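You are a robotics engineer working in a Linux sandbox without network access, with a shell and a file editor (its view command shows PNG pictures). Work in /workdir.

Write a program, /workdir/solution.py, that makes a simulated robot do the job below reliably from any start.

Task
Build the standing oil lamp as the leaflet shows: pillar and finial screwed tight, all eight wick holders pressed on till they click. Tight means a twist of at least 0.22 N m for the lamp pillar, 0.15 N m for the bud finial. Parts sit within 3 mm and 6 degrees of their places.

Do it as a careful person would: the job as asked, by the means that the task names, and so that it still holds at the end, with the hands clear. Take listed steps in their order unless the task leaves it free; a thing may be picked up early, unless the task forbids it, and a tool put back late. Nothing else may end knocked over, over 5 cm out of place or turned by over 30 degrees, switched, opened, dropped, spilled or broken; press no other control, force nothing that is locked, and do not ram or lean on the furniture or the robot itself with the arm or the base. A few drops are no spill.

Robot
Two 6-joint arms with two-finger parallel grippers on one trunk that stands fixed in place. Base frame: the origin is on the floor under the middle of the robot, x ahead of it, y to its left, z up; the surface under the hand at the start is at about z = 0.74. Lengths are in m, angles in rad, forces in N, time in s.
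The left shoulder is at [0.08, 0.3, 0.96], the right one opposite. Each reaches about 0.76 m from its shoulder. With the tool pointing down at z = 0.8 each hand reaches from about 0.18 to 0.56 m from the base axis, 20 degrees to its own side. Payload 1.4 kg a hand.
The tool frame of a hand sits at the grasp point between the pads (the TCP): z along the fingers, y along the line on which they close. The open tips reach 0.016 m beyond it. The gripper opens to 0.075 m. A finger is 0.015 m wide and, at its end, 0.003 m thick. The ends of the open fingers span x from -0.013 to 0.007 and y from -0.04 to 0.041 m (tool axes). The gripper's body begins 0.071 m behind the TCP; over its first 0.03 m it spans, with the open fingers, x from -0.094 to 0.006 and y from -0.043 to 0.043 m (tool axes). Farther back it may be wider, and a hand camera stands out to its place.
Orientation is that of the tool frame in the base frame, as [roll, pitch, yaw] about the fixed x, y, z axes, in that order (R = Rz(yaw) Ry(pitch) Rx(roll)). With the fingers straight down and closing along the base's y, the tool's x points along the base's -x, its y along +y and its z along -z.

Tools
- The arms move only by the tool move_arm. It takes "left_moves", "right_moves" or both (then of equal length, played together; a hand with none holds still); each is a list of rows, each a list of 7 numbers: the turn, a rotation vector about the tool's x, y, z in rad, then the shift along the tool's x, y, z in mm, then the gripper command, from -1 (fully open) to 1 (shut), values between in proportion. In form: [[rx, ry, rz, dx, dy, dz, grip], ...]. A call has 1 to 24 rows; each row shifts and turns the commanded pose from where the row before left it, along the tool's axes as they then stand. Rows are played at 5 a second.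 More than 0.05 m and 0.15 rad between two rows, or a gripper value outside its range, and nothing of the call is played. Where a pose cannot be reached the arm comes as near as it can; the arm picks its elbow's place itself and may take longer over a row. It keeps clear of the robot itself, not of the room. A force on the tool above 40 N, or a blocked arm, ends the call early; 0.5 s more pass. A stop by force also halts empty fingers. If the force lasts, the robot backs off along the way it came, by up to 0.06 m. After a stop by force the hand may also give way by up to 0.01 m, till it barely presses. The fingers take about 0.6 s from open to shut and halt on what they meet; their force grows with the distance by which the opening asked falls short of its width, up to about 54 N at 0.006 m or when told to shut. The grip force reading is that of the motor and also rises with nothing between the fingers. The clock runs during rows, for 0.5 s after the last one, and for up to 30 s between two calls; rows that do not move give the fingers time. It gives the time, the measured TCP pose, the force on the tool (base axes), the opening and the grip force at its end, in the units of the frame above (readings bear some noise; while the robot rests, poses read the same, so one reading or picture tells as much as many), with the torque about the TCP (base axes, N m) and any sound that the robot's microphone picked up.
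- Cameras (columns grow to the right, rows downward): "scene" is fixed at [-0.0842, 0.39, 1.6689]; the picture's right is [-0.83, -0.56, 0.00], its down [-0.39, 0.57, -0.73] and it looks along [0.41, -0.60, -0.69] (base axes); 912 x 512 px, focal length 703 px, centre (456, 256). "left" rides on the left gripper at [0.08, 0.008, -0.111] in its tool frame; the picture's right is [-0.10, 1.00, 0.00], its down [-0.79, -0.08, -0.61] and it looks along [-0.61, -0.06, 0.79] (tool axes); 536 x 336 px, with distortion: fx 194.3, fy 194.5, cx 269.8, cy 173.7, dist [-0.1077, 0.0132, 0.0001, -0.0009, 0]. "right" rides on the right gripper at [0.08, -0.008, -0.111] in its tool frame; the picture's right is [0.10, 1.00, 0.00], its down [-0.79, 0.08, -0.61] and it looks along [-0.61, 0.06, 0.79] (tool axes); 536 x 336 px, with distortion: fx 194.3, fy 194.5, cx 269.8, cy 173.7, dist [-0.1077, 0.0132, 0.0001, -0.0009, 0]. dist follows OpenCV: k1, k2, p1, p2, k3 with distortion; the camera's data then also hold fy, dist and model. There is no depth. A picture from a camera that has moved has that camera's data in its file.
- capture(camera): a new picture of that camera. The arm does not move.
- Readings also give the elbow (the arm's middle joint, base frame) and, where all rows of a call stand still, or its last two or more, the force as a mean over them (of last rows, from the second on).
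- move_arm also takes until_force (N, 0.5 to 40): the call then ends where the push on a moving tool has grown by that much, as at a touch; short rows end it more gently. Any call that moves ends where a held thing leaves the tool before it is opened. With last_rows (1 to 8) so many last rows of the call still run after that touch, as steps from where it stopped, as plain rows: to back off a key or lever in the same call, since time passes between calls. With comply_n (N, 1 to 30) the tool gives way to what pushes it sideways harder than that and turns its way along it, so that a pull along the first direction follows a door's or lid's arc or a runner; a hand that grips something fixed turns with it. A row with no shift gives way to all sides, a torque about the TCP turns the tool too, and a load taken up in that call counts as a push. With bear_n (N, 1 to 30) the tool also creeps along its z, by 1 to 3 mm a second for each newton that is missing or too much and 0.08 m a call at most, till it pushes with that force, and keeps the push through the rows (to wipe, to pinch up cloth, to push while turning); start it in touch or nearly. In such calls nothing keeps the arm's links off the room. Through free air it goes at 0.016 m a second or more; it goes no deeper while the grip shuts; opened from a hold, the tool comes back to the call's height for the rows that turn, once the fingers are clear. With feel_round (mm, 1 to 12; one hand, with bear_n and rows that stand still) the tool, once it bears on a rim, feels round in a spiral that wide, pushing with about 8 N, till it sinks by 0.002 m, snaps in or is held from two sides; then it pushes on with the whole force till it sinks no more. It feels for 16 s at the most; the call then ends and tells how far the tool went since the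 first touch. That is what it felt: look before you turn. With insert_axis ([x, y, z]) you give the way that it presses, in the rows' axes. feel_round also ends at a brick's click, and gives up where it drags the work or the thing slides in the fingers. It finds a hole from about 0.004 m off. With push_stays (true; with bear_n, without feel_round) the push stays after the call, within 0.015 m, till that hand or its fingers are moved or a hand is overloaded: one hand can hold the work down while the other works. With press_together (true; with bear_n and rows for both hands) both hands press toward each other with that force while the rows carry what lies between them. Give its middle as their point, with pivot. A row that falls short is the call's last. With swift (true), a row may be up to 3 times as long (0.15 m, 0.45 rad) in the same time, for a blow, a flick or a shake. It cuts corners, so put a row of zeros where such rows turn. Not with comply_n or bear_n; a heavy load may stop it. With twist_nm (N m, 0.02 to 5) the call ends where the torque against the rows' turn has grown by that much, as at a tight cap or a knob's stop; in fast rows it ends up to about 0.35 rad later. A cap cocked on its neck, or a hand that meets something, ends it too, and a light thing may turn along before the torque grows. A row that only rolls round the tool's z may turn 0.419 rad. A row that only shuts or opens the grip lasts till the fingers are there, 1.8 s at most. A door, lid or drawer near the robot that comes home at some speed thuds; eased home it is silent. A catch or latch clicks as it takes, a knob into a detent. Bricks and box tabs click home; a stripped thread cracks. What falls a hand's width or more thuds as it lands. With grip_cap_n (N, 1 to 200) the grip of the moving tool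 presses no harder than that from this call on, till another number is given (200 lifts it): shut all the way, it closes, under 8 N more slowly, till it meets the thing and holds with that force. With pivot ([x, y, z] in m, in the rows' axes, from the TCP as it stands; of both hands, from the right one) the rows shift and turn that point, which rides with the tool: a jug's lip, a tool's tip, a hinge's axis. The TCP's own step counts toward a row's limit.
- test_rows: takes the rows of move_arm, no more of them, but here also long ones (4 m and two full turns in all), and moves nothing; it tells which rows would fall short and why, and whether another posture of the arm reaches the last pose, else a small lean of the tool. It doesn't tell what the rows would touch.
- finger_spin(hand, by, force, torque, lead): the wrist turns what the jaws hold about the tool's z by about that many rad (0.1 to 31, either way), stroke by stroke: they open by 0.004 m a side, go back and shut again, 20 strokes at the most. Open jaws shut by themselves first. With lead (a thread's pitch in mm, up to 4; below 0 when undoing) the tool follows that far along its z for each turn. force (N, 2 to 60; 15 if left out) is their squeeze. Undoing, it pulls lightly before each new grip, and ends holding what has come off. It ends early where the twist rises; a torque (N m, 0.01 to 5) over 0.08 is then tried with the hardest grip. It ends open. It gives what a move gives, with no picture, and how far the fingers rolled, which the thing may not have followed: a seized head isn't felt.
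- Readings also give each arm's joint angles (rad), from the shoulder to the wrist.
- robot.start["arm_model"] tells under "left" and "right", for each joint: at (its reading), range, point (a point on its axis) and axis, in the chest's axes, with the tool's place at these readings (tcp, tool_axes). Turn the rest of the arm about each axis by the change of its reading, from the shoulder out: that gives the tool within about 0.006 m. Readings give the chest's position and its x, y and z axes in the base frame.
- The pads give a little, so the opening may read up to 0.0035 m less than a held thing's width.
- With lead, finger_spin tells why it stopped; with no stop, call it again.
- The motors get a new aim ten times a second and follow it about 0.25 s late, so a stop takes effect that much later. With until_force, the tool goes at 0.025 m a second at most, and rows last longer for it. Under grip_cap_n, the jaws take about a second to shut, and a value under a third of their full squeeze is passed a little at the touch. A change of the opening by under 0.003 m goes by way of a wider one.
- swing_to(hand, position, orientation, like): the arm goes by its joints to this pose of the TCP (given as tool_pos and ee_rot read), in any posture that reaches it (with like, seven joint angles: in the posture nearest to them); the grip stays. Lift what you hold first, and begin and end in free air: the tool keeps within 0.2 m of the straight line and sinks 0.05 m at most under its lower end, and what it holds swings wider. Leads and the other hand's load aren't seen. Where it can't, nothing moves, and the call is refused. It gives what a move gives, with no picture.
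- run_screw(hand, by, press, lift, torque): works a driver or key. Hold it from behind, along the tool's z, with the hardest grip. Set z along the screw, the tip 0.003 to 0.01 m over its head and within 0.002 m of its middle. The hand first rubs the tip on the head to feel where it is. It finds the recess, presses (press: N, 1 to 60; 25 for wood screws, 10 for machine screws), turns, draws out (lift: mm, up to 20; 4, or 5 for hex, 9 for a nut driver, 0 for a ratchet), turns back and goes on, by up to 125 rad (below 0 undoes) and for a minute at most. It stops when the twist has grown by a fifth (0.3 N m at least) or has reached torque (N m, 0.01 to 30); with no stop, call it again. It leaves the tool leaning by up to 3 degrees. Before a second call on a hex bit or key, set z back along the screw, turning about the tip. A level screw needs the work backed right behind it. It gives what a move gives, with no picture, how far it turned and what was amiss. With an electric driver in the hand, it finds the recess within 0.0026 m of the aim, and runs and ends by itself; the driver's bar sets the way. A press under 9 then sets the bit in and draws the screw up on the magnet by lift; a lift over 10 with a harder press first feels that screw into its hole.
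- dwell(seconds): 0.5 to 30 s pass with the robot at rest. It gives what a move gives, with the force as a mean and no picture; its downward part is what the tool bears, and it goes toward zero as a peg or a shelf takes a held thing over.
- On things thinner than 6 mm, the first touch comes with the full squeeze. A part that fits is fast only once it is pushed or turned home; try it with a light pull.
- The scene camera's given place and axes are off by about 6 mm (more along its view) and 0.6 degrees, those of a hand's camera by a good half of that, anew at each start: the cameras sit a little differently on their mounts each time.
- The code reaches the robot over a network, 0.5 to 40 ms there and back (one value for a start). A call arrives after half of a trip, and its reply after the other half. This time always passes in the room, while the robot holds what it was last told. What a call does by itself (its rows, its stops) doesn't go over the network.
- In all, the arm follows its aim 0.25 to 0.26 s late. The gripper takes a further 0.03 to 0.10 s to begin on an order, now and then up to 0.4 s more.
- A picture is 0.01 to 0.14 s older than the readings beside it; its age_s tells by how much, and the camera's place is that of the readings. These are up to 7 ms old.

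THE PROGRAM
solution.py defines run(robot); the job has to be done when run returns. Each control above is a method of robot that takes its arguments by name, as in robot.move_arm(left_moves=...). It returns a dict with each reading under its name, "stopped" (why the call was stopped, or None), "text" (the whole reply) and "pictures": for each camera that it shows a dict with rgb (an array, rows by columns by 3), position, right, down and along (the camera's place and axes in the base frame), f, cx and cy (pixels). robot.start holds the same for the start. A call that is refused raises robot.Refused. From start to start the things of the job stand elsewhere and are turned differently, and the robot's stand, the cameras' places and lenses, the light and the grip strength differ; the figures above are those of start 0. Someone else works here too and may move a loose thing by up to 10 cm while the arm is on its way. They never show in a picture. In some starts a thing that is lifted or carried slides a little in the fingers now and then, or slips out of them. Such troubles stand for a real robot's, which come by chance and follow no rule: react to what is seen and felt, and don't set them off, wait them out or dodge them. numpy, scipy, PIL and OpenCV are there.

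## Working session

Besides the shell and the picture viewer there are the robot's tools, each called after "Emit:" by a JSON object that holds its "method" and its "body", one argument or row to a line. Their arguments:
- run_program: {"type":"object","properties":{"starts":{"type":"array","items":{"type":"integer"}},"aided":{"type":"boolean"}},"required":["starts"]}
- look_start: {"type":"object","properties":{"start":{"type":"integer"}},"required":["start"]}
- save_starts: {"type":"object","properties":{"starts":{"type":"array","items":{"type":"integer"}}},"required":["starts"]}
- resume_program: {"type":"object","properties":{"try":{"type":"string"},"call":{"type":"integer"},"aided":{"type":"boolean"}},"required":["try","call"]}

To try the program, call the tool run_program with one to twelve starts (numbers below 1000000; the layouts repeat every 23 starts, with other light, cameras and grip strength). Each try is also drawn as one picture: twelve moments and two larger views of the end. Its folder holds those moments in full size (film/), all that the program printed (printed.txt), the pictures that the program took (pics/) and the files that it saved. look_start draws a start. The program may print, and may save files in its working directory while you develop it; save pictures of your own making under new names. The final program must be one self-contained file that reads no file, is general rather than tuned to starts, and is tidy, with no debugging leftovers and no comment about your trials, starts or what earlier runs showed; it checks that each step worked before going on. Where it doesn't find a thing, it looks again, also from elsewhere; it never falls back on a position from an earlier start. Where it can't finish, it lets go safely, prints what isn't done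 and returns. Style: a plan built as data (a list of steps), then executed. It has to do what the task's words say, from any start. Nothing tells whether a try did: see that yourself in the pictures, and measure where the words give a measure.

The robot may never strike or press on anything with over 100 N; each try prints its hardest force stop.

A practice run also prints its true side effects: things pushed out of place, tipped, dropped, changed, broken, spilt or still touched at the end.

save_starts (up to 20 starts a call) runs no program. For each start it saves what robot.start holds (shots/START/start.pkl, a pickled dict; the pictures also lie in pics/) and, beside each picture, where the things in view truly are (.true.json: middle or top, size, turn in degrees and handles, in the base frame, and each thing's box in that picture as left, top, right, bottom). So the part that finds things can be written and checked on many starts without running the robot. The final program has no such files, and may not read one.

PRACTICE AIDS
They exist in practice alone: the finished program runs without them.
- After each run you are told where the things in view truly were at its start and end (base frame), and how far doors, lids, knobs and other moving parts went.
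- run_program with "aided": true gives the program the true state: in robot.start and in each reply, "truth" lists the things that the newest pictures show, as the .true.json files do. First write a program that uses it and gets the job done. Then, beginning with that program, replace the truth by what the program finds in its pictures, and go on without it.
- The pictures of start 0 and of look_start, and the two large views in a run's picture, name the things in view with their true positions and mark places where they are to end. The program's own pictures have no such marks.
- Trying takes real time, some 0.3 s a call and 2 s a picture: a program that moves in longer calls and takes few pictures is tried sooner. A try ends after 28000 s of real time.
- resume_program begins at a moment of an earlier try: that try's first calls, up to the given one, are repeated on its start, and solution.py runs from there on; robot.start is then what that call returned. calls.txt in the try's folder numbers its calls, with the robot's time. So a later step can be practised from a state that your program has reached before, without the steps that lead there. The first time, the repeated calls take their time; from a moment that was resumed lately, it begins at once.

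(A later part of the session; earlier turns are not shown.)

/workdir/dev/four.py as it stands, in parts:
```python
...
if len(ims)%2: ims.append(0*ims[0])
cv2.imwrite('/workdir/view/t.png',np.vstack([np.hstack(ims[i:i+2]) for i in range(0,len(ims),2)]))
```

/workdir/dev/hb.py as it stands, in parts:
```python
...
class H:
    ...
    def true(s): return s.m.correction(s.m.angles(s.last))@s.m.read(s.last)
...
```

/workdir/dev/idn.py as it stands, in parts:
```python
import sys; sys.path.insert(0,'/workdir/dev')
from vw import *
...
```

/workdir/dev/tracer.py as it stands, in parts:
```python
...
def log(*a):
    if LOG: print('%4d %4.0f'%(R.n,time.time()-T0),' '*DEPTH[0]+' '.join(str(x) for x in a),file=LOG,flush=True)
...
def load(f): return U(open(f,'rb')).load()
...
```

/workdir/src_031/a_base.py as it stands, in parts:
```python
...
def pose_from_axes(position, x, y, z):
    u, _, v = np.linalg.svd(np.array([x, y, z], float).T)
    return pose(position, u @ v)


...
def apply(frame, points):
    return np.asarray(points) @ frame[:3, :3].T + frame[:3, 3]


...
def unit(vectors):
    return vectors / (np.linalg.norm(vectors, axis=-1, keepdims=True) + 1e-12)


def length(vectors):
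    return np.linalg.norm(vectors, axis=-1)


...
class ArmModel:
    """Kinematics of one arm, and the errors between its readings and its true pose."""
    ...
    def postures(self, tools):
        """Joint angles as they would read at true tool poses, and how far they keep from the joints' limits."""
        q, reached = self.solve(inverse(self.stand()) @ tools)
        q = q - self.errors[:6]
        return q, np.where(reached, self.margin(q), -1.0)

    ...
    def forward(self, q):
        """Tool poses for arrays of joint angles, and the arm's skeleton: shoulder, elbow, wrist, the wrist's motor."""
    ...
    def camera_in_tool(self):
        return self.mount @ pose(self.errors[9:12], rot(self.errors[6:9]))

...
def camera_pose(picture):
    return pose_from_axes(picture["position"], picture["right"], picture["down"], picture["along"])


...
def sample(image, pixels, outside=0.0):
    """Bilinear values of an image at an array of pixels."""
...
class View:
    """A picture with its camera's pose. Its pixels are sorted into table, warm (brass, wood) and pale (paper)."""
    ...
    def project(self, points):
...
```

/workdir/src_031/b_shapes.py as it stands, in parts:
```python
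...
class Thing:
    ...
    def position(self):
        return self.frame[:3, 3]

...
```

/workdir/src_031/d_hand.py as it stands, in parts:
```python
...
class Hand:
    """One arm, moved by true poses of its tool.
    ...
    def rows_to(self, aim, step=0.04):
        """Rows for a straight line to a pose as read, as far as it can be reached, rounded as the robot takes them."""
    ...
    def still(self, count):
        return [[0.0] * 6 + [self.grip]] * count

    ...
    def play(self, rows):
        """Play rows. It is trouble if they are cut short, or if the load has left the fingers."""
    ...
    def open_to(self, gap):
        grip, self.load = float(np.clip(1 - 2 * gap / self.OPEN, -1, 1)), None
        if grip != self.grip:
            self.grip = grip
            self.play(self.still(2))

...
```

```bash
cd /workdir; cat > dev/fing.py <<'E'
import sys; sys.path.insert(0,'/workdir/dev')
from tracer import *
ims=[]
for a in sys.argv[1:]:
    r,n=a.split(':'); v,pre,post,truth=load('/workdir/runs/%s/ov/%s.pkl'%(r,n))
    Z=5
    c=v.project(apply(v.tool,np.array([0,0,.016]))); x0,y0=int(c[0])-60,int(c[1])-60
    im=cv2.resize(np.uint8(v.rgb[y0:y0+100,x0:x0+120,::-1]),None,fx=Z,fy=Z,interpolation=cv2.INTER_CUBIC)
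    im=np.uint8(255*(im/255.)**0.55)
    for s in(1,-1):
        pts=np.array([(-8,0,16),(6.5,0,16),(6.5,0,-20),(-35,0,-20),(-20,0,0),(-8,0,16)])*MM+(0,s*v.gap/2,0)
        p=(v.project(apply(v.tool,pts))-(x0,y0)+.5)*Z
        cv2.polylines(im,[np.int32(p)],False,(0,0,255),1)
    cv2.putText(im,a+' '+str(np.round(v.arm.errors[9:12]*1e3,1)),(3,14),0,.5,(0,0,255)); ims.append(im)
if len(ims)%2: ims.append(0*ims[0])
cv2.imwrite('/workdir/view/t.png',np.vstack([np.hstack(ims[i:i+2]) for i in range(0,len(ims),2)]))
E
OMP_NUM_THREADS=1 python3 dev/fing.py 031_start9:1330 031_start13:2142 031_start20:1387 031_start20:1593; awk '$1==1340' runs/031_start9/joints.txt;  awk '$1==2155' runs/031_start13/joints.txt
```

```text
1340 2 18.754 89.625 16.762 17.304 94.48 5.039 -0.048 0.14 -0.06 -0.354 0.218 -0.36 0.037 -0.34 0.0 -0.671 0.297 -0.31 2.7 0.9 5.7
2155 2 12.345 83.123 31.75 9.385 90.208 3.215 0.05 -0.15 0.06 -0.314 0.3 0.36 0.063 -0.626 1.276 -0.98 0.286 0.357 -1.2 -0.5 -2.3
```

View /workdir/view/t.png

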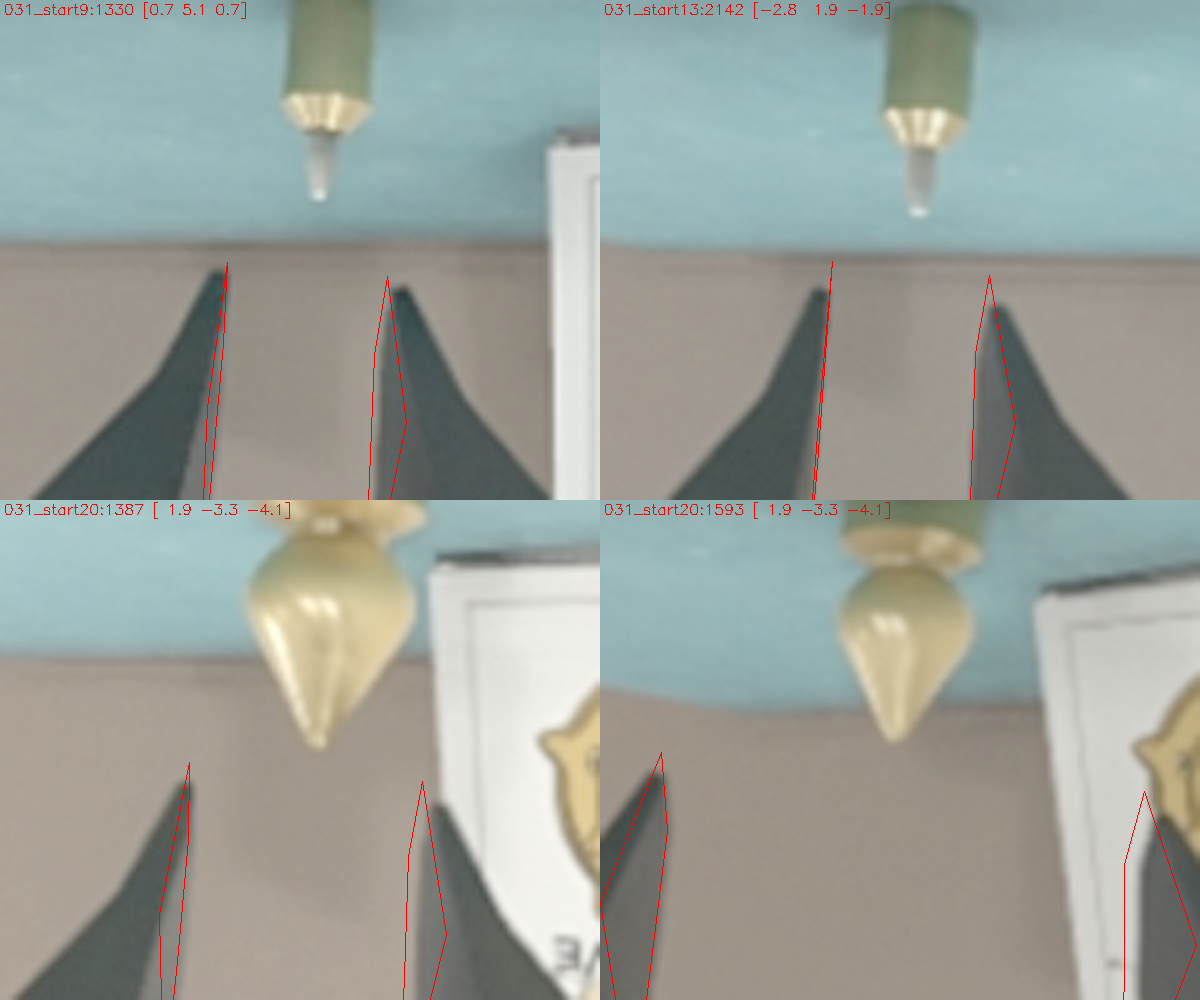

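```bash
cd /workdir; head -30 dev/hb.py; ls runs | tr '\n' ' '; ls shots | tr '\n' ' '; ls view | tr '\n' ' '
```

```text
import sys,pickle,time
sys.path.insert(0,'/workdir/src')
from b_shapes import *
np.set_printoptions(precision=2,suppress=True,linewidth=170)
OUT=open('out.txt','a')
def say(*a): print(*a,file=OUT,flush=True)
def errs(st):
    e=pickle.load(open(f'/workdir/dev/errors{st}.pkl','rb')); e[20]-=.0017; return e
class H:
    def __init__(s,robot,side,errors=None):
        s.r=robot; s.side=side; s.m=ArmModel(robot.start,side); s.cmd=s.m.read(robot.start); s.g=-1; s.last=robot.start; s.log=[]
        if errors is not None: s.m.errors=errors
    def toread(s,M):
        q,_=s.m.solve(M); N=inverse(s.m.correction(q))@M; q,mg=s.m.solve(N); return inverse(s.m.correction(q))@M
    def margin(s,M): return s.m.solve(s.toread(M))[1]
    def true(s): return s.m.correction(s.m.angles(s.last))@s.m.read(s.last)
    def rows(s,B,step=.04,astep=.14):
        A=s.cmd; n=int(max(1,np.ceil(length(B[:3,3]-A[:3,3])/step),np.ceil(length(rotvec(inverse(A)@B))/astep))); o=[]
        for i in range(n):
            D=inverse(between(A,B,i/n))@between(A,B,(i+1)/n); o.append([float(x) for x in (*rotvec(D),*(D[:3,3]/MM),s.g)])
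        s.cmd=B.copy(); return o
    def play(s,rows,**kw):
        while rows:
            s.last=s.r.move_arm(**{s.side+'_moves':rows[:24]},**kw); rows=rows[24:]
            x=[k+': '+str(v) for k,v in s.last.items() if k not in getattr(s,'keys',s.r.start) and 'mean' not in k and 'allow' not in k and 'so far' not in k]
            if x or s.last['stopped']: say('  !',s.last['stopped'],x)
            if s.last['stopped'] or any('reach' in k for k in x): s.cmd=s.m.read(s.last); break
        return s.last
    def go(s,*Ms,rest=3,step=.04,**kw):
        rows=[]
002_start1 004_start0 005_start0 005_start8 006_start0 006_start8 007_start0 008_start0 009_start0 010_start0 011_start0 012_start0 012_start5 013_start1 013_start10 013_start13 013_start15 013_start2 013_start5 013_start7 013_start9 014_start1 014_start2 014_start20 014_start4 015_start19 016_start0 017_start0 018_start1 018_start13 018_start15 018_start19 018_start2 018_start4 018_start7 018_start9 019_start7 019_start9 020_start0 021_start1 021_start7 022_start7 023_start7 024_start1 024_start13 024_start15 024_start19 024_start2 024_start4 024_start7 024_start9 025_start0 026_start0 027_start13 028_start0 029_start0 030_start0 030_start10 030_start11 030_start12 030_start3 030_start5 030_start6 030_start8 031_start1 031_start13 031_start2 031_start20 031_start3 031_start4 031_start6 031_start9 0 1 10 11 12 13 14 15 16 17 18 19 2 20 21 22 3 4 5 6 7 8 9 a.png all0.png all1.png b.png lay.png leaf1.png mask.png o_013_start10.png o_013_start13.png o_013_start15.png o_013_start5.png o_013_start7.png o_013_start9.png o_014_start1.png o_014_start2.png o_014_start20.png o_014_start4.png p_baluster.png p_drip.png p_finial.png p_five.png p_foot.png p_holder.png p_knop.png p_pillar.png p_ring.png p_three.png t.png 
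```

```bash
cd /workdir; cat solution.py; head -20 dev/xp.py; cat dev/ed.py
```

```text
import sys
sys.path.insert(0,'/workdir/dev')
import tracer
def run(robot):
    tracer.run(robot,attempts=3)
import sys; sys.path.insert(0,'/workdir/dev')
from hb import *
import os
def table_for(st):
    f=f'/workdir/dev/map{st}.pkl'
    if os.path.exists(f): return pickle.load(open(f,'rb'))
    s,e,out=pickle.load(open(f'/workdir/dev/views{st}.pkl','rb')); arm=ArmModel(s,'right'); arm.errors=e; T=TableMap()
    for p,r,sl in out[:40]:
        v=View(p,arm,r); v.slack=sl; v.place(); T.add(T.grain(v))
    pickle.dump((e,T),open(f,'wb')); return e,T
class X(H):
    def __init__(s,robot,st=0):
        e,s.T=table_for(st); s0=pickle.load(open(f'/workdir/dev/views{st}.pkl','rb'))[0]
        s.r=robot; s.side='right'; s.m=ArmModel(s0,'right'); s.m.errors=e; s.last=robot.start; s.cmd=s.m.read(s.last); s.log=[]; s.keys=set(s0); s.t0=s0['truth']; s.n=0
        s.g=-1
    def bearing(s,p): return heading(p-s.m.base)
    def view(s,tag=None):
        s.snap(tag); v=View(s.log[-1]['pic'],s.m,s.last); s.T.register(v); return v
    def at(s,name,k=0):
        t=[t for t in s.t0 if name in t['name']][k]; return np.r_[t['centre'][:2],t['foot_top_z'][0]],t['yaw']*DEG
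def sub(path, old, new):
    s=open('/workdir/'+path).read(); assert s.count(old)==1,(path,old,s.count(old)); open('/workdir/'+path,'w').write(s.replace(old,new))
```

```bash
cd /workdir; cat > solution.py <<'E'
import sys,pickle
sys.path.insert(0,'/workdir/src')
from i_build import *
def run(robot):
    h=Hand(robot,'left'); m=h.model; sc=camera_pose(robot.start['pictures']['scene']); out=[]
    rng=np.random.default_rng(0)
    for axis,dist in ((1,0.33),(0,0.33)):
        P=apply(sc,(0,0,dist)); T=[]
        for s in (1,-1):
            for a in np.arange(0,360,10)*DEG:
                z=np.cos(a)*sc[:3,0]+np.sin(a)*sc[:3,1]; v=s*sc[:3,2]
                T.append(pose_from_axes(P,np.cross(v,z),v,z) if axis==1 else pose_from_axes(P,v,np.cross(z,v),z))
        T=np.array(T); q,mg=m.postures(T); k=mg.argmax(); print(mg[k]/DEG,q[k]/DEG)
        q0=h.q; rows=[]
        for s in np.linspace(0,1,30)[1:]: rows+=h.rows_to(m.forward(q0+s*(q[k]-q0))[0])
        h.play(rows+h.still(2))
        for g in (0.075,0.014,0.0):
            h.open_to(g); h.play(h.still(4))
            p=robot.capture(camera='scene')['pictures']['scene']; out.append((p,h.read,h.gap))
    pickle.dump(out,open('fing.pkl','wb'))
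E
```

```text
(no output)
```

Emit:
{"method": "run_program", "body": {
  "starts": [0],
  "aided": true
}}

```text
start 0: the program crashed; ended at 27 s after 15 calls; force stops 0; side effects: none; picture: runs/032_start0/film.png
truly, at the start (base frame, m): oil lamp foot middle [0.44, -0.35, 0.797], turned -81.0 degrees; drip plate middle [0.45, -0.505, 0.752], turned -90.0 degrees; pot-shaped knop middle [0.313, -0.215, 0.755], turned 178.0 degrees; ribbed ring middle [0.422, -0.014, 0.749], turned -72.0 degrees; five-beaked oil dish middle [0.428, -0.17, 0.752], turned -90.0 degrees; lamp baluster middle [0.548, -0.113, 0.756], turned -40.0 degrees; three-beaked oil dish middle [0.45, -0.67, 0.751], turned 86.0 degrees; lamp pillar middle [0.331, -0.573, 0.804], turned -10.0 degrees; bud finial middle [0.31, -0.681, 0.764], turned 163.0 degrees; wick holder middle [0.219, -0.263, 0.755], turned -85.0 degrees; wick holder middle [0.218, -0.563, 0.755], turned 172.0 degrees; wick holder middle [0.228, -0.158, 0.755], turned 114.0 degrees; wick holder middle [0.278, -0.638, 0.755], turned 111.0 degrees; wick holder middle [0.523, -0.165, 0.755], turned -111.0 degrees; wick holder middle [0.264, -0.117, 0.755], turned -75.0 degrees; wick holder middle [0.311, -0.167, 0.755], turned -170.0 degrees
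truly, at the end (base frame, m): oil lamp foot middle [0.44, -0.35, 0.797], turned -81.0 degrees; drip plate middle [0.45, -0.505, 0.752], turned -90.0 degrees; pot-shaped knop middle [0.313, -0.215, 0.755], turned 178.0 degrees; ribbed ring middle [0.422, -0.014, 0.749], turned -72.0 degrees; five-beaked oil dish middle [0.428, -0.17, 0.752], turned -90.0 degrees; lamp baluster middle [0.548, -0.113, 0.756], turned -40.0 degrees; three-beaked oil dish middle [0.45, -0.67, 0.751], turned 86.0 degrees; lamp pillar middle [0.331, -0.573, 0.804], turned -10.0 degrees; bud finial middle [0.31, -0.681, 0.764], turned 163.0 degrees; wick holder middle [0.219, -0.263, 0.755], turned -85.0 degrees; wick holder middle [0.218, -0.563, 0.755], turned 172.0 degrees; wick holder middle [0.228, -0.158, 0.755], turned 114.0 degrees; wick holder middle [0.278, -0.638, 0.755], turned 111.0 degrees; wick holder middle [0.523, -0.165, 0.755], turned -111.0 degrees; wick holder middle [0.264, -0.117, 0.755], turned -75.0 degrees; wick holder middle [0.311, -0.167, 0.755], turned -170.0 degrees
-57.29577951308232 [  15.02520259   20.27072159   16.76244624  232.9649346    40.57179393
 -136.69345035]
10.656140171796201 [139.32895666 -58.18436542 132.51113132 -55.3546997  130.72768467
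 107.34394478]
Traceback (most recent call last):
  File "solution.py", line 16, in run
    h.play(rows+h.still(2))
    ~~~~~~^^^^^^^^^^^^^^^^^
  File "/workdir/src/d_hand.py", line 110, in play
    raise Trouble(cause)
d_hand.Trouble: left hand out of reach, approached as far as the arm can
```

```bash
cd /workdir; ls runs/032_start0 runs/032_start0/pics; OMP_NUM_THREADS=1 python3 - <<'E'
import sys,pickle
sys.path.insert(0,'/workdir/src')
from i_build import *
s=pickle.load(open('shots/0/start.pkl','rb')); m=ArmModel(s,'left'); sc=camera_pose(s['pictures']['scene'])
print(m.limits/DEG)
for axis in (1,0):
  for dist in (.3,.35,.4,.45,.5):
    best=[]
    for u in np.arange(-.55,.56,.1):
      for w in np.arange(-.28,.29,.07):
        P=apply(sc,np.array([u,w,1])*dist); ray=unit(P-sc[:3,3]); e1=unit(np.cross(ray,UP)); e2=np.cross(ray,e1); T=[]
        for s_ in (1,-1):
            for a in np.arange(0,360,15)*DEG:
                z=np.cos(a)*e1+np.sin(a)*e2; v=s_*ray
                T.append(pose_from_axes(P,np.cross(v,z),v,z) if axis==1 else pose_from_axes(P,v,np.cross(z,v),z))
        T=np.array(T); q,mg=m.postures(T); k=mg.argmax(); best.append((mg[k]/DEG,u,w,np.round(q[k]/DEG)))
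    print(axis,dist,max(best,key=lambda b:b[0]))
E
```

```text
runs/032_start0:
calls.txt
film
film.png
pics
printed.txt
solution.py

runs/032_start0/pics:
000_left.json
000_left.png
000_right.json
000_right.png
000_scene.json
000_scene.png
005_scene.json
005_scene.png
008_scene.json
008_scene.png
011_scene.json
011_scene.png
[[-148.0001551   173.00002258]
 [ -88.0000148   118.00008495]
 [   2.00019566  175.00021824]
 [ -88.0000148    88.0000148 ]
 [   2.00019566  178.00022526]
 [-118.00008495  118.00008495]]
1 0.3 (np.float64(48.39976777240509), np.float64(0.5499999999999996), np.float64(0.0), array([124., -40., 114., -35.,  95.,  65.]))
1 0.35 (np.float64(46.0402135552596), np.float64(0.5499999999999996), np.float64(0.14), array([127., -42., 128., -41.,  96.,  69.]))
1 0.4 (np.float64(43.17541652540313), np.float64(0.34999999999999976), np.float64(0.0), array([102., -45., 130., -43.,  89.,  75.]))
1 0.45 (np.float64(36.92628328981817), np.float64(0.24999999999999978), np.float64(0.0), array([ 88., -47., 138., -48.,  84.,  80.]))
1 0.5 (np.float64(29.588147294876798), np.float64(0.1499999999999998), np.float64(0.0), array([ 73., -46., 145., -56.,  79.,  86.]))
0 0.3 (np.float64(44.130657028268466), np.float64(-0.55), np.float64(-0.28), array([ -1., -44., 105., -39.,  80.,  24.]))
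0 0.35 (np.float64(48.804282569736394), np.float64(0.5499999999999996), np.float64(0.0), array([122., -38., 113., -30.,  80., -24.]))
0 0.4 (np.float64(50.882843405159434), np.float64(0.5499999999999996), np.float64(0.07), array([106., -34., 118., -37.,  53., -11.]))
0 0.45 (np.float64(45.97105044620398), np.float64(0.34999999999999976), np.float64(0.0), array([ 86., -39., 124., -42.,  48.,  -5.]))
0 0.5 (np.float64(39.12895447937845), np.float64(0.1499999999999998), np.float64(-0.07), array([ 72., -44., 134., -49.,  64.,  -5.]))
```

```bash
cd /workdir; cat > solution.py <<'E'
import sys,pickle
sys.path.insert(0,'/workdir/src')
from i_build import *
def run(robot):
    h=Hand(robot,'left'); m=h.model; out=[]
    for q in np.array([[124,-40,114,-35,95,65],[122,-38,113,-30,80,-24]])*DEG:
        q0=h.q; rows=[]
        for s in np.linspace(0,1,30)[1:]: rows+=h.rows_to(m.forward(q0+s*(q-q0))[0])
        h.play(rows+h.still(2))
        for g in (0.075,0.014,0.0):
            h.open_to(g); h.play(h.still(4))
            p=robot.capture(camera='scene')['pictures']['scene']; out.append((p,h.read,h.gap))
    pickle.dump(out,open('fing.pkl','wb'))
E
```

```text
(no output)
```

Emit:
{"method": "run_program", "body": {
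  "starts": [0],
  "aided": true
}}

```text
start 0: the program crashed; ended at 6 s after 3 calls; force stops 0; side effects: none; picture: runs/033_start0/film.png
truly, at the start (base frame, m): oil lamp foot middle [0.44, -0.35, 0.797], turned -81.0 degrees; drip plate middle [0.45, -0.505, 0.752], turned -90.0 degrees; pot-shaped knop middle [0.313, -0.215, 0.755], turned 178.0 degrees; ribbed ring middle [0.422, -0.014, 0.749], turned -72.0 degrees; five-beaked oil dish middle [0.428, -0.17, 0.752], turned -90.0 degrees; lamp baluster middle [0.548, -0.113, 0.756], turned -40.0 degrees; three-beaked oil dish middle [0.45, -0.67, 0.751], turned 86.0 degrees; lamp pillar middle [0.331, -0.573, 0.804], turned -10.0 degrees; bud finial middle [0.31, -0.681, 0.764], turned 163.0 degrees; wick holder middle [0.219, -0.263, 0.755], turned -85.0 degrees; wick holder middle [0.218, -0.563, 0.755], turned 172.0 degrees; wick holder middle [0.228, -0.158, 0.755], turned 114.0 degrees; wick holder middle [0.278, -0.638, 0.755], turned 111.0 degrees; wick holder middle [0.523, -0.165, 0.755], turned -111.0 degrees; wick holder middle [0.264, -0.117, 0.755], turned -75.0 degrees; wick holder middle [0.311, -0.167, 0.755], turned -170.0 degrees
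truly, at the end (base frame, m): oil lamp foot middle [0.44, -0.35, 0.797], turned -81.0 degrees; drip plate middle [0.45, -0.505, 0.752], turned -90.0 degrees; pot-shaped knop middle [0.313, -0.215, 0.755], turned 178.0 degrees; ribbed ring middle [0.422, -0.014, 0.749], turned -72.0 degrees; five-beaked oil dish middle [0.428, -0.17, 0.752], turned -90.0 degrees; lamp baluster middle [0.548, -0.113, 0.756], turned -40.0 degrees; three-beaked oil dish middle [0.45, -0.67, 0.751], turned 86.0 degrees; lamp pillar middle [0.331, -0.573, 0.804], turned -10.0 degrees; bud finial middle [0.31, -0.681, 0.764], turned 163.0 degrees; wick holder middle [0.219, -0.263, 0.755], turned -85.0 degrees; wick holder middle [0.218, -0.563, 0.755], turned 172.0 degrees; wick holder middle [0.228, -0.158, 0.755], turned 114.0 degrees; wick holder middle [0.278, -0.638, 0.755], turned 111.0 degrees; wick holder middle [0.523, -0.165, 0.755], turned -111.0 degrees; wick holder middle [0.264, -0.117, 0.755], turned -75.0 degrees; wick holder middle [0.311, -0.167, 0.755], turned -170.0 degrees
Traceback (most recent call last):
  File "solution.py", line 9, in run
    h.play(rows+h.still(2))
    ~~~~~~^^^^^^^^^^^^^^^^^
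  File "/workdir/src/d_hand.py", line 110, in play
    raise Trouble(cause)
d_hand.Trouble: left hand out of reach, approached as far as the arm can
```

```bash
cd /workdir; cp dev/wrapper.py solution.py; OMP_NUM_THREADS=1 python3 - <<'E'
import sys,pickle
sys.path.insert(0,'/workdir/src')
from i_build import *
out=pickle.load(open('runs/033_start0/fing.pkl','rb')); ims=[]
for k in (2,4,5):
    p,T,g=out[k]; v=View(p); S=5
    a,b=np.meshgrid(np.arange(-50,50,1/S),np.arange(35,-65,-1/S))
    pts=np.stack([a,0*a,b] if k<3 else [0*a,a,b],-1)*MM
    im=np.uint8(255*(sample(v.rgb,v.project(apply(T,pts)))/255)**.6)[...,::-1].copy()
    for i in range(0,500,50): im[i+25,::5]=(0,0,255); im[::5,i]=(0,0,255)
    ims.append(im); print(g)
cv2.imwrite('view/t.png',np.hstack(ims))
E
```

```text
Traceback (most recent call last):
  File "<stdin>", line 4, in <module>
FileNotFoundError: [Errno 2] No such file or directory: 'runs/033_start0/fing.pkl'
```

View /workdir/view/t.png

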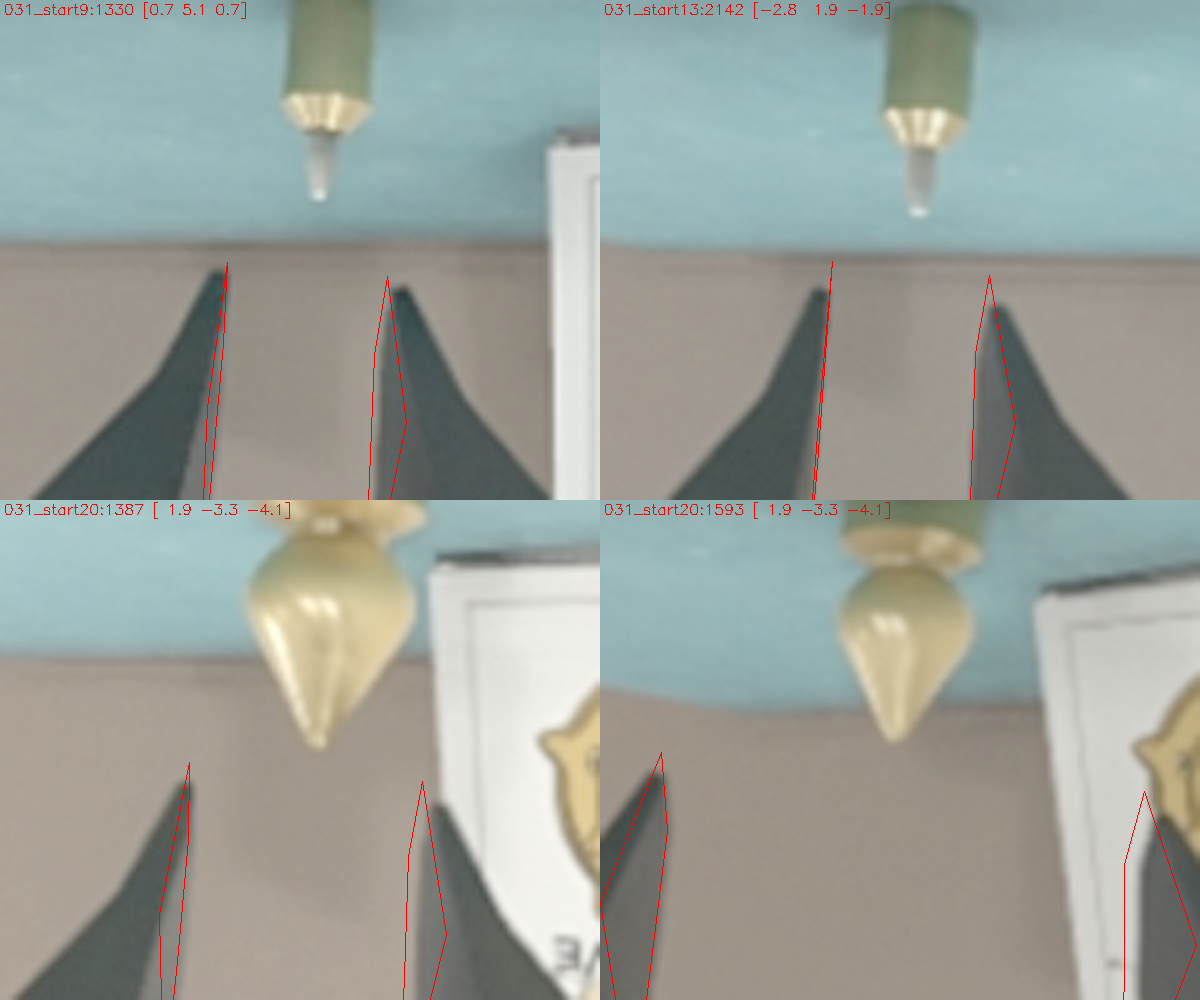

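```bash
cd /workdir; cat > solution.py <<'E'
import sys,pickle
sys.path.insert(0,'/workdir/src')
from i_build import *
def run(robot):
    h=Hand(robot,'left'); m=h.model; out=[]
    for q in np.array([[88,-47,138,-48,84,80],[86,-39,124,-42,48,-5]])*DEG:
        T=m.forward(q)[0]
        try:
            h.reply=robot.swing_to(hand='left',position=T[:3,3].tolist(),orientation=Rotation.from_matrix(T[:3,:3]).as_euler('xyz').tolist())
        except Exception as e:
            print(e); q0=h.q; rows=[]
            try:
                for s in np.linspace(0,1,60)[1:]: h.play(h.rows_to(m.forward(q0+s*(q-q0))[0]))
            except Exception as e: print(e)
        print(h.q/DEG); h.aim=h.command=h.read
        for g in (0.075,0.014,0.0):
            h.open_to(g); h.play(h.still(4))
            p=robot.capture(camera='scene')['pictures']['scene']; out.append((p,h.read,h.gap))
    pickle.dump(out,open('fing.pkl','wb'))
E
```

```text
(no output)
```

Emit:
{"method": "run_program", "body": {
  "starts": [0],
  "aided": true
}}

```text
start 0: the program ran to its end; ended at 104 s after 137 calls; force stops 0; side effects: none; picture: runs/034_start0/film.png
truly, at the start (base frame, m): oil lamp foot middle [0.44, -0.35, 0.797], turned -81.0 degrees; drip plate middle [0.45, -0.505, 0.752], turned -90.0 degrees; pot-shaped knop middle [0.313, -0.215, 0.755], turned 178.0 degrees; ribbed ring middle [0.422, -0.014, 0.749], turned -72.0 degrees; five-beaked oil dish middle [0.428, -0.17, 0.752], turned -90.0 degrees; lamp baluster middle [0.548, -0.113, 0.756], turned -40.0 degrees; three-beaked oil dish middle [0.45, -0.67, 0.751], turned 86.0 degrees; lamp pillar middle [0.331, -0.573, 0.804], turned -10.0 degrees; bud finial middle [0.31, -0.681, 0.764],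 turned 163.0 degrees; wick holder middle [0.219, -0.263, 0.755], turned -85.0 degrees; wick holder middle [0.218, -0.563, 0.755], turned 172.0 degrees; wick holder middle [0.228, -0.158, 0.755], turned 114.0 degrees; wick holder middle [0.278, -0.638, 0.755], turned 111.0 degrees; wick holder middle [0.523, -0.165, 0.755], turned -111.0 degrees; wick holder middle [0.264, -0.117, 0.755], turned -75.0 degrees; wick holder middle [0.311, -0.167, 0.755], turned -170.0 degrees
truly, at the end (base frame, m): oil lamp foot middle [0.44, -0.35, 0.797], turned -81.0 degrees; drip plate middle [0.45, -0.505, 0.752], turned -90.0 degrees; pot-shaped knop middle [0.313, -0.215, 0.755], turned 178.0 degrees; ribbed ring middle [0.422, -0.014, 0.749], turned -72.0 degrees; five-beaked oil dish middle [0.428, -0.17, 0.752], turned -90.0 degrees; lamp baluster middle [0.548, -0.113, 0.756], turned -40.0 degrees; three-beaked oil dish middle [0.45, -0.67, 0.751], turned 86.0 degrees; lamp pillar middle [0.331, -0.573, 0.804], turned -10.0 degrees; bud finial middle [0.31, -0.681, 0.764], turned 163.0 degrees; wick holder middle [0.219, -0.263, 0.755], turned -85.0 degrees; wick holder middle [0.218, -0.563, 0.755], turned 172.0 degrees; wick holder middle [0.228, -0.158, 0.755], turned 114.0 degrees; wick holder middle [0.278, -0.638, 0.755], turned 111.0 degrees; wick holder middle [0.523, -0.165, 0.755], turned -111.0 degrees; wick holder middle [0.264, -0.117, 0.755], turned -75.0 degrees; wick holder middle [0.311, -0.167, 0.755], turned -170.0 degrees
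it found no way there; nothing moved
[ 87.42358707 -47.09928493 138.15808005 -47.75407379  83.63705088
  80.07250389]
it found no way there; nothing moved
[ 87.15441841 -42.16464263 129.51876294 -45.26544949  62.47740858
  30.00438727]
```

```bash
cd /workdir; cp dev/wrapper.py solution.py; OMP_NUM_THREADS=1 python3 - <<'E'
import sys,pickle
sys.path.insert(0,'/workdir/src')
from i_build import *
out=pickle.load(open('runs/034_start0/fing.pkl','rb')); ims=[]
for k in (2,4,5):
    p,T,g=out[k]; v=View(p); S=5
    a,b=np.meshgrid(np.arange(-50,50,1/S),np.arange(35,-65,-1/S))
    pts=np.stack([a,0*a,b] if k<3 else [0*a,a,b],-1)*MM
    im=np.uint8(255*(sample(v.rgb,v.project(apply(T,pts)))/255)**.6)[...,::-1].copy()
    for i in range(0,500,50): im[i+25,::5]=(0,0,255); im[::5,i]=(0,0,255)
    ims.append(im); print(g)
cv2.imwrite('view/t.png',np.hstack(ims))
E
```

```text
0.0001
0.0139
0.0
```

View /workdir/view/t.png

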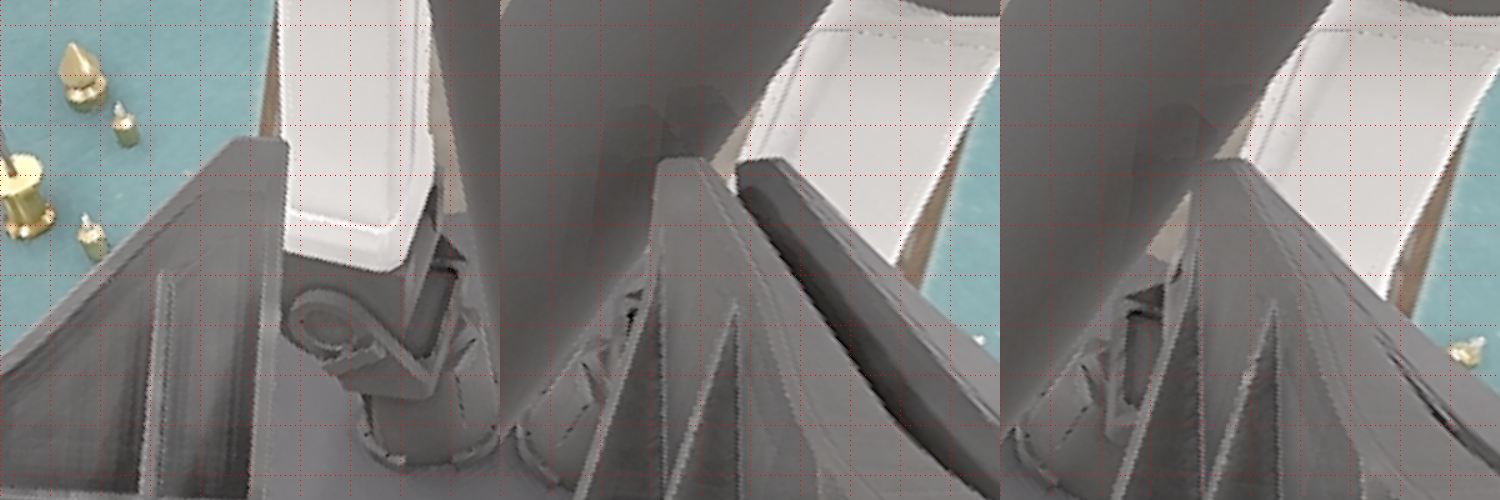

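```bash
cd /workdir; cat > dev/tips.py <<'E'
import sys,glob; sys.path.insert(0,'/workdir/dev')
from tracer import *
def tips(v):
    """sub-pixel tip: a line across the finger 3 px under the tip, and the top"""
    out=[]
    g=np.log(v.rgb[...,1]+10)
    for s in (1,-1):
        c=v.project(apply(v.tool,np.array([.005,s*(v.gap/2+.001),.016])))
        Z=4; a,b=np.meshgrid(np.arange(-14,14,1/Z),np.arange(-14,22,1/Z)); w=sample(g,np.stack([a,b],-1)+c)
        lo,hi=np.percentile(w,3),np.median(w[:40])
        m=np.exp(w)<(np.exp(lo)+np.exp(hi))/2
        lab,n=ndimage.label(m); k=np.argmax(np.bincount(lab[-1][lab[-1]>0])); m=lab==k
        r=np.nonzero(m.any(1))[0][0]; col=np.nonzero(m[r+6])[0].mean()
        out.append(c+(-14+col/Z,-14+r/Z))
    return np.array(out)
def ray(v,p):
    K=np.array([[v.focal[0],0,v.centre[0]],[0,v.focal[1],v.centre[1]],[0,0,1]])
    return np.c_[cv2.undistortPoints(p[:,None],K,v.dist)[:,0],np.ones(len(p))]
if __name__=='__main__':
  A=[];Bc=[]
  for st in range(23):
    s=pickle.load(open(f'/workdir/shots/{st}/start.pkl','rb')); f=[x for x in sorted(glob.glob(f'/workdir/runs/0[23][014]_start{st}/ck1.pkl')) if x[14:17] in('024','030','031')]
    b=load(f[-1])[2] if f else None
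    for i,side in enumerate(('right','left')):
        m=ArmModel(s,side); v=View(s['pictures'][side],m,s)
        try: r=ray(v,tips(v))
        except Exception as e: print(st,side,'fail'); continue
        row=[]
        for e in [m.PRIOR]+([b.hands[i].model.errors] if b else []):
            m.errors=e; C=m.camera_in_tool(); d=r@C[:3,:3].T; d/=d[:,2:]
            t=(v.gap+.002)/(d[0,1]-d[1,1]); P=C[:3,3]+t*d.mean(0); row.append(P*1e3)
        A.append(row[0]*(1,m.mirror,1))
        if b: Bc.append(row[1]*(1,m.mirror,1)); print(st,side[0],row[0],row[1],end=' | ' if i==0 else '\n')
  R_=np.array([[.5,0,-.866],[0,1,0],[.866,0,.5]])
  for X in (A,Bc): X=np.array(X); print(np.median(X,0),X.std(0),'along ray/y/across',(X@R_.T).std(0))
E
OMP_NUM_THREADS=1 python3 dev/tips.py
```

```text
0 r [ 3.1 -1.  12.8] [ 6.9  0.  10.5] | 0 l [ 6.8 -0.8 26.1] [ 7.5 -1.2 19.7]
1 r [9.8 1.9 5.9] [ 7.7 -1.6 11.7] | 1 l [ 5.8  0.7 14.5] [ 7.5  0.3 10.7]
2 r [ 8.6  2.5 12.8] [12.   2.1  8.6] | 2 l [ 6.8 -1.9 14.1] [7.9 1.6 9.6]
3 r [ 2.4 -2.8 20.9] [ 3.9  0.8 12.8] | 3 l [-0.9  3.8 25.1] [ 2.2  4.9 24.6]
4 r [ 4.1 -2.2 26.3] [ 3.9  4.7 23. ] | 4 l [11.6 -0.2  7.2] [ 8.3  0.7 10.7]
5 r [ 4.5 -1.9 16.6] [ 5.9  1.1 10.8] | 5 left fail
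6 r [12.5 -0.3  7.5] [5.6 0.4 9.8] | 6 l [7.1 5.3 4. ] [15.1  9.2 -1.4]
7 r [24.6 -0.5 -3.4] [24.  -0.3 -4.3] | 7 l [11.  -4.4 22. ] [ 8.   0.5 11.3]
8 r [11.2 -0.2 17.2] [ 6.6  2.  14.7] | 8 left fail
9 r [13.2 -1.4 13.6] [ 8.1  0.1 10.6] | 9 l [17.5  1.9  5.1] [15.5  3.   4.8]
10 r [ 6.1  0.4 14.6] [ 5.9  1.4 10.5] | 10 l [ 6.7 -1.8 10.5] [ 7.3  1.7 11.7]
11 r [ 1.4 -2.4 19. ] [ 6.2 -1.  11.1] | 11 l [ 4.8  2.1 14.8] [ 7.1  0.7 11. ]
12 r [ 2.3 -1.2 18.6] [ 7.4 -0.8 10.4] | 12 l [ 8.4  1.9 11.2] [ 7.4  0.6 10.4]
13 r [ 5.6  2.1 13.8] [ 4.6 -0.4 10.8] | 13 l [ 4.   1.2 15.6] [ 7.   1.3 10.8]
15 r [8.2 1.1 8.7] [ 8.6 -0.5 10.7] | 15 left fail
17 left fail
19 r [14.9  7.2 11.5] [20.5  5.9  6.7] | 19 l [6.  0.6 9.8] [9.1 0.1 9. ]
20 r [ 6.  1. 19.] [10.8  3.5 17.4] | 20 l [10.7  2.5  8.1] [ 7.6  1.5 10.2]
[ 6.9 -0.3 14. ] [5.6 2.6 6.2] along ray/y/across [7.5 2.6 3.6]
[ 7.5 -0.4 10.7] [4.5 2.6 5.5] along ray/y/across [6.6 2.6 2.7]
```

Emit:
{"method": "save_starts", "body": {
  "starts": [32,55,78,36,43]
}}

```text
shots/32: start.pkl, pics/000_scene.true.json, pics/000_right.true.json, pics/000_left.true.json
shots/55: start.pkl, pics/000_scene.true.json, pics/000_right.true.json, pics/000_left.true.json
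shots/78: start.pkl, pics/000_scene.true.json, pics/000_right.true.json, pics/000_left.true.json
shots/36: start.pkl, pics/000_scene.true.json, pics/000_right.true.json, pics/000_left.true.json
shots/43: start.pkl, pics/000_scene.true.json, pics/000_right.true.json, pics/000_left.true.json
```

```bash
cd /workdir; OMP_NUM_THREADS=1 python3 - <<'E'
import sys,glob,json; sys.path.insert(0,'/workdir/dev')
from tracer import *
for st in (9,32,55,78,13,36,20,43):
    s=pickle.load(open(f'shots/{st}/start.pkl','rb')); m=ArmModel(s,'right')
    T=[t for f in glob.glob(f'shots/{st}/pics/*.true.json') for t in (lambda j: j if isinstance(j,list) else next(v for v in j.values() if isinstance(v,list)))(json.load(open(f)))]
    t=max((t for t in T if 'holder' in t['name'] or 'finial' in t['name']),key=lambda t:t['centre'][0]); print(st,m.base*1e3,t['name'],t['centre'],t.get('size'))
for f in sorted(glob.glob('runs/03[01]_start*/ck1.pkl')):
    b=load(f)[2]; print(f[5:16],[np.r_[h.model.errors[18:20]/DEG,h.model.errors[20:23]*1e3] for h in b.hands])
for r in('031_start9','031_start13'):
  for k in (13,15):
    try: print(r,k,[t['centre'] for t in load(f'runs/{r}/truth{k}.pkl') if t['centre'][0]>.7])
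    except Exception as e: pass
E
```

```text
9 [  60.1 -300.1  959.8] wick holder [0.747, -0.08, 0.755] [0.014, 0.014, 0.031]
32 [  59.7 -299.9  960. ] wick holder [0.747, -0.08, 0.755] [0.014, 0.014, 0.031]
55 [  59.9 -300.   960. ] wick holder [0.747, -0.08, 0.755] [0.014, 0.014, 0.031]
78 [  59.9 -300.3  960. ] wick holder [0.747, -0.08, 0.755] [0.014, 0.014, 0.031]
13 [  60.  -300.1  960. ] wick holder [0.76, -0.146, 0.755] [0.014, 0.014, 0.031]
36 [  60.2 -300.1  960.1] wick holder [0.76, -0.146, 0.755] [0.014, 0.014, 0.031]
20 [  59.9 -300.1  959.8] bud finial [0.75, -0.137, 0.764] [0.027, 0.027, 0.048]
43 [  59.9 -299.9  959.9] bud finial [0.75, -0.137, 0.764] [0.027, 0.027, 0.048]
030_start0/ [array([ 0.1, -0.6, -3.3,  0.4, -1. ]), array([-0. , -0.5,  3.3, -0.4, -4.6])]
030_start10 [array([ 0.2, -1.3, -0.1, -0.3,  0. ]), array([ 0.1, -1.1,  0.1,  0.3, -2.1])]
030_start11 [array([-0. ,  0.3,  2. ,  2.7, -5.1]), array([ 0.1, -0.5, -2. , -2.7, -0.3])]
030_start12 [array([ 0.1, -0.5,  1.3,  2.7, -1.1]), array([-0.3, -0.8, -1.3, -2.7, -1.7])]
030_start3/ [array([ 0.1, -1. ,  1. ,  0.2, -5.2]), array([ 0.2, -0.9, -1. , -0.2, -1.7])]
030_start5/ [array([ 0.3, -0.6, -0.7,  3.4, -2.1]), array([-0.1, -1. ,  0.7, -3.4, -2.5])]
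030_start6/ [array([ 0.1, -0.4, -1.6,  0.9, -1.9]), array([ 0.2, -0.7,  1.6, -0.9, -1.9])]
030_start8/ [array([ 0. , -0.9,  0.1, -0.9, -2.8]), array([ 0.3, -1.2, -0.1,  0.9, -1.8])]
031_start1/ [array([ 0.1, -1. , -2.6, -0.3, -2.1]), array([ 0.2, -1. ,  2.6,  0.3, -4.5])]
031_start13 [array([ 0.1, -0.6, -0.2,  1.7, -1.5]), array([ 0.1, -1.5,  0.2, -1.7, -2.7])]
031_start2/ [array([ 0.1, -0.7,  2.1,  0.2, -2.9]), array([-0. , -0.8, -2.1, -0.2,  0.3])]
031_start20 [array([-0.1, -0.7, -1.7, -0.3, -0.1]), array([ 0.1, -1.1,  1.7,  0.3, -2.8])]
031_start3/ [array([ 0.1, -1. ,  1.1,  0.2, -4.9]), array([ 0.3, -0.9, -1.1, -0.2, -1.9])]
031_start4/ [array([ 0.1, -1. ,  2.6, -3.2, -3. ]), array([-0. , -0.9, -2.6,  3.2,  1.1])]
031_start6/ [array([-0. , -0.4, -1.6,  1.2, -1.5]), array([ 0.2, -0.6,  1.6, -1.2, -1.5])]
031_start9/ [array([ 0.1, -1.1,  1. ,  0.9, -1.2]), array([-0. , -1.3, -1. , -0.9, -1.6])]
031_start9 13 [[0.747, -0.08, 0.755]]
031_start9 15 [[0.747, -0.08, 0.755]]
031_start13 13 [[0.76, -0.146, 0.755]]
031_start13 15 [[0.751, -0.987, 0.007]]
```

```bash
cd /workdir; OMP_NUM_THREADS=1 python3 - <<'E'
import sys,glob,json; sys.path.insert(0,'/workdir/dev')
from tracer import *
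for f in sorted(glob.glob('runs/03[01]_start*/ck1.pkl')):
    b=load(f)[2]; st=f.split('start')[1].split('/')[0]
    T=np.array([t['centre'][:2] for f in glob.glob(f'shots/{st}/pics/*.true.json') for t in (lambda j: j if isinstance(j,list) else next(v for v in j.values() if isinstance(v,list)))(json.load(open(f)))])
    P=np.array([t.position[:2] for t in b.loose+b.lamp if t.upright]); D=length(P[:,None]-T); k=D.min(1)<.025; Q=T[D.argmin(1)][k]; P=P[k]
    c=np.array([.06,0]); a=(Q-c)@[1,1j]; z=(P-c)@[1,1j]
    A=np.c_[a,0*a+1]; (s,t),*_=np.linalg.lstsq(A,z,rcond=None)
    print(f[5:16],k.sum(),'scale %.4f yaw %.2f shift %.1f %.1f res %.1f'%(abs(s),np.angle(s)/DEG,t.real*1e3,t.imag*1e3,1e3*np.std(abs(A@(s,t)-z))))
E
```

```text
030_start0/ 16 scale 0.9975 yaw 1.72 shift 0.0 -0.9 res 1.8
030_start10 16 scale 0.9952 yaw -0.36 shift 4.4 0.2 res 1.5
030_start11 11 scale 0.9952 yaw -1.47 shift -13.2 -3.5 res 1.0
030_start12 16 scale 0.9977 yaw -1.13 shift 7.2 2.8 res 1.5
030_start3/ 16 scale 0.9963 yaw -0.54 shift -4.0 -1.2 res 2.0
030_start5/ 16 scale 0.9953 yaw 0.27 shift -6.4 0.5 res 1.4
030_start6/ 16 scale 0.9925 yaw 0.54 shift 1.9 -1.7 res 1.7
030_start8/ 16 scale 0.9933 yaw -0.47 shift -0.1 -1.2 res 2.1
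031_start1/ 15 scale 1.0013 yaw 1.80 shift -8.5 -0.4 res 1.3
031_start13 16 scale 0.9941 yaw 0.16 shift -5.7 -1.5 res 1.8
031_start2/ 13 scale 0.9982 yaw -1.51 shift -2.5 4.1 res 1.2
031_start20 16 scale 0.9979 yaw 1.05 shift 3.2 1.7 res 1.6
031_start3/ 16 scale 0.9943 yaw -0.65 shift -3.3 -1.4 res 2.0
031_start4/ 16 scale 0.9948 yaw -1.94 shift 2.3 -2.2 res 1.5
031_start6/ 16 scale 0.9935 yaw 0.59 shift 1.6 -1.9 res 1.6
031_start9/ 16 scale 0.9989 yaw -0.69 shift -2.2 -2.0 res 1.5
```

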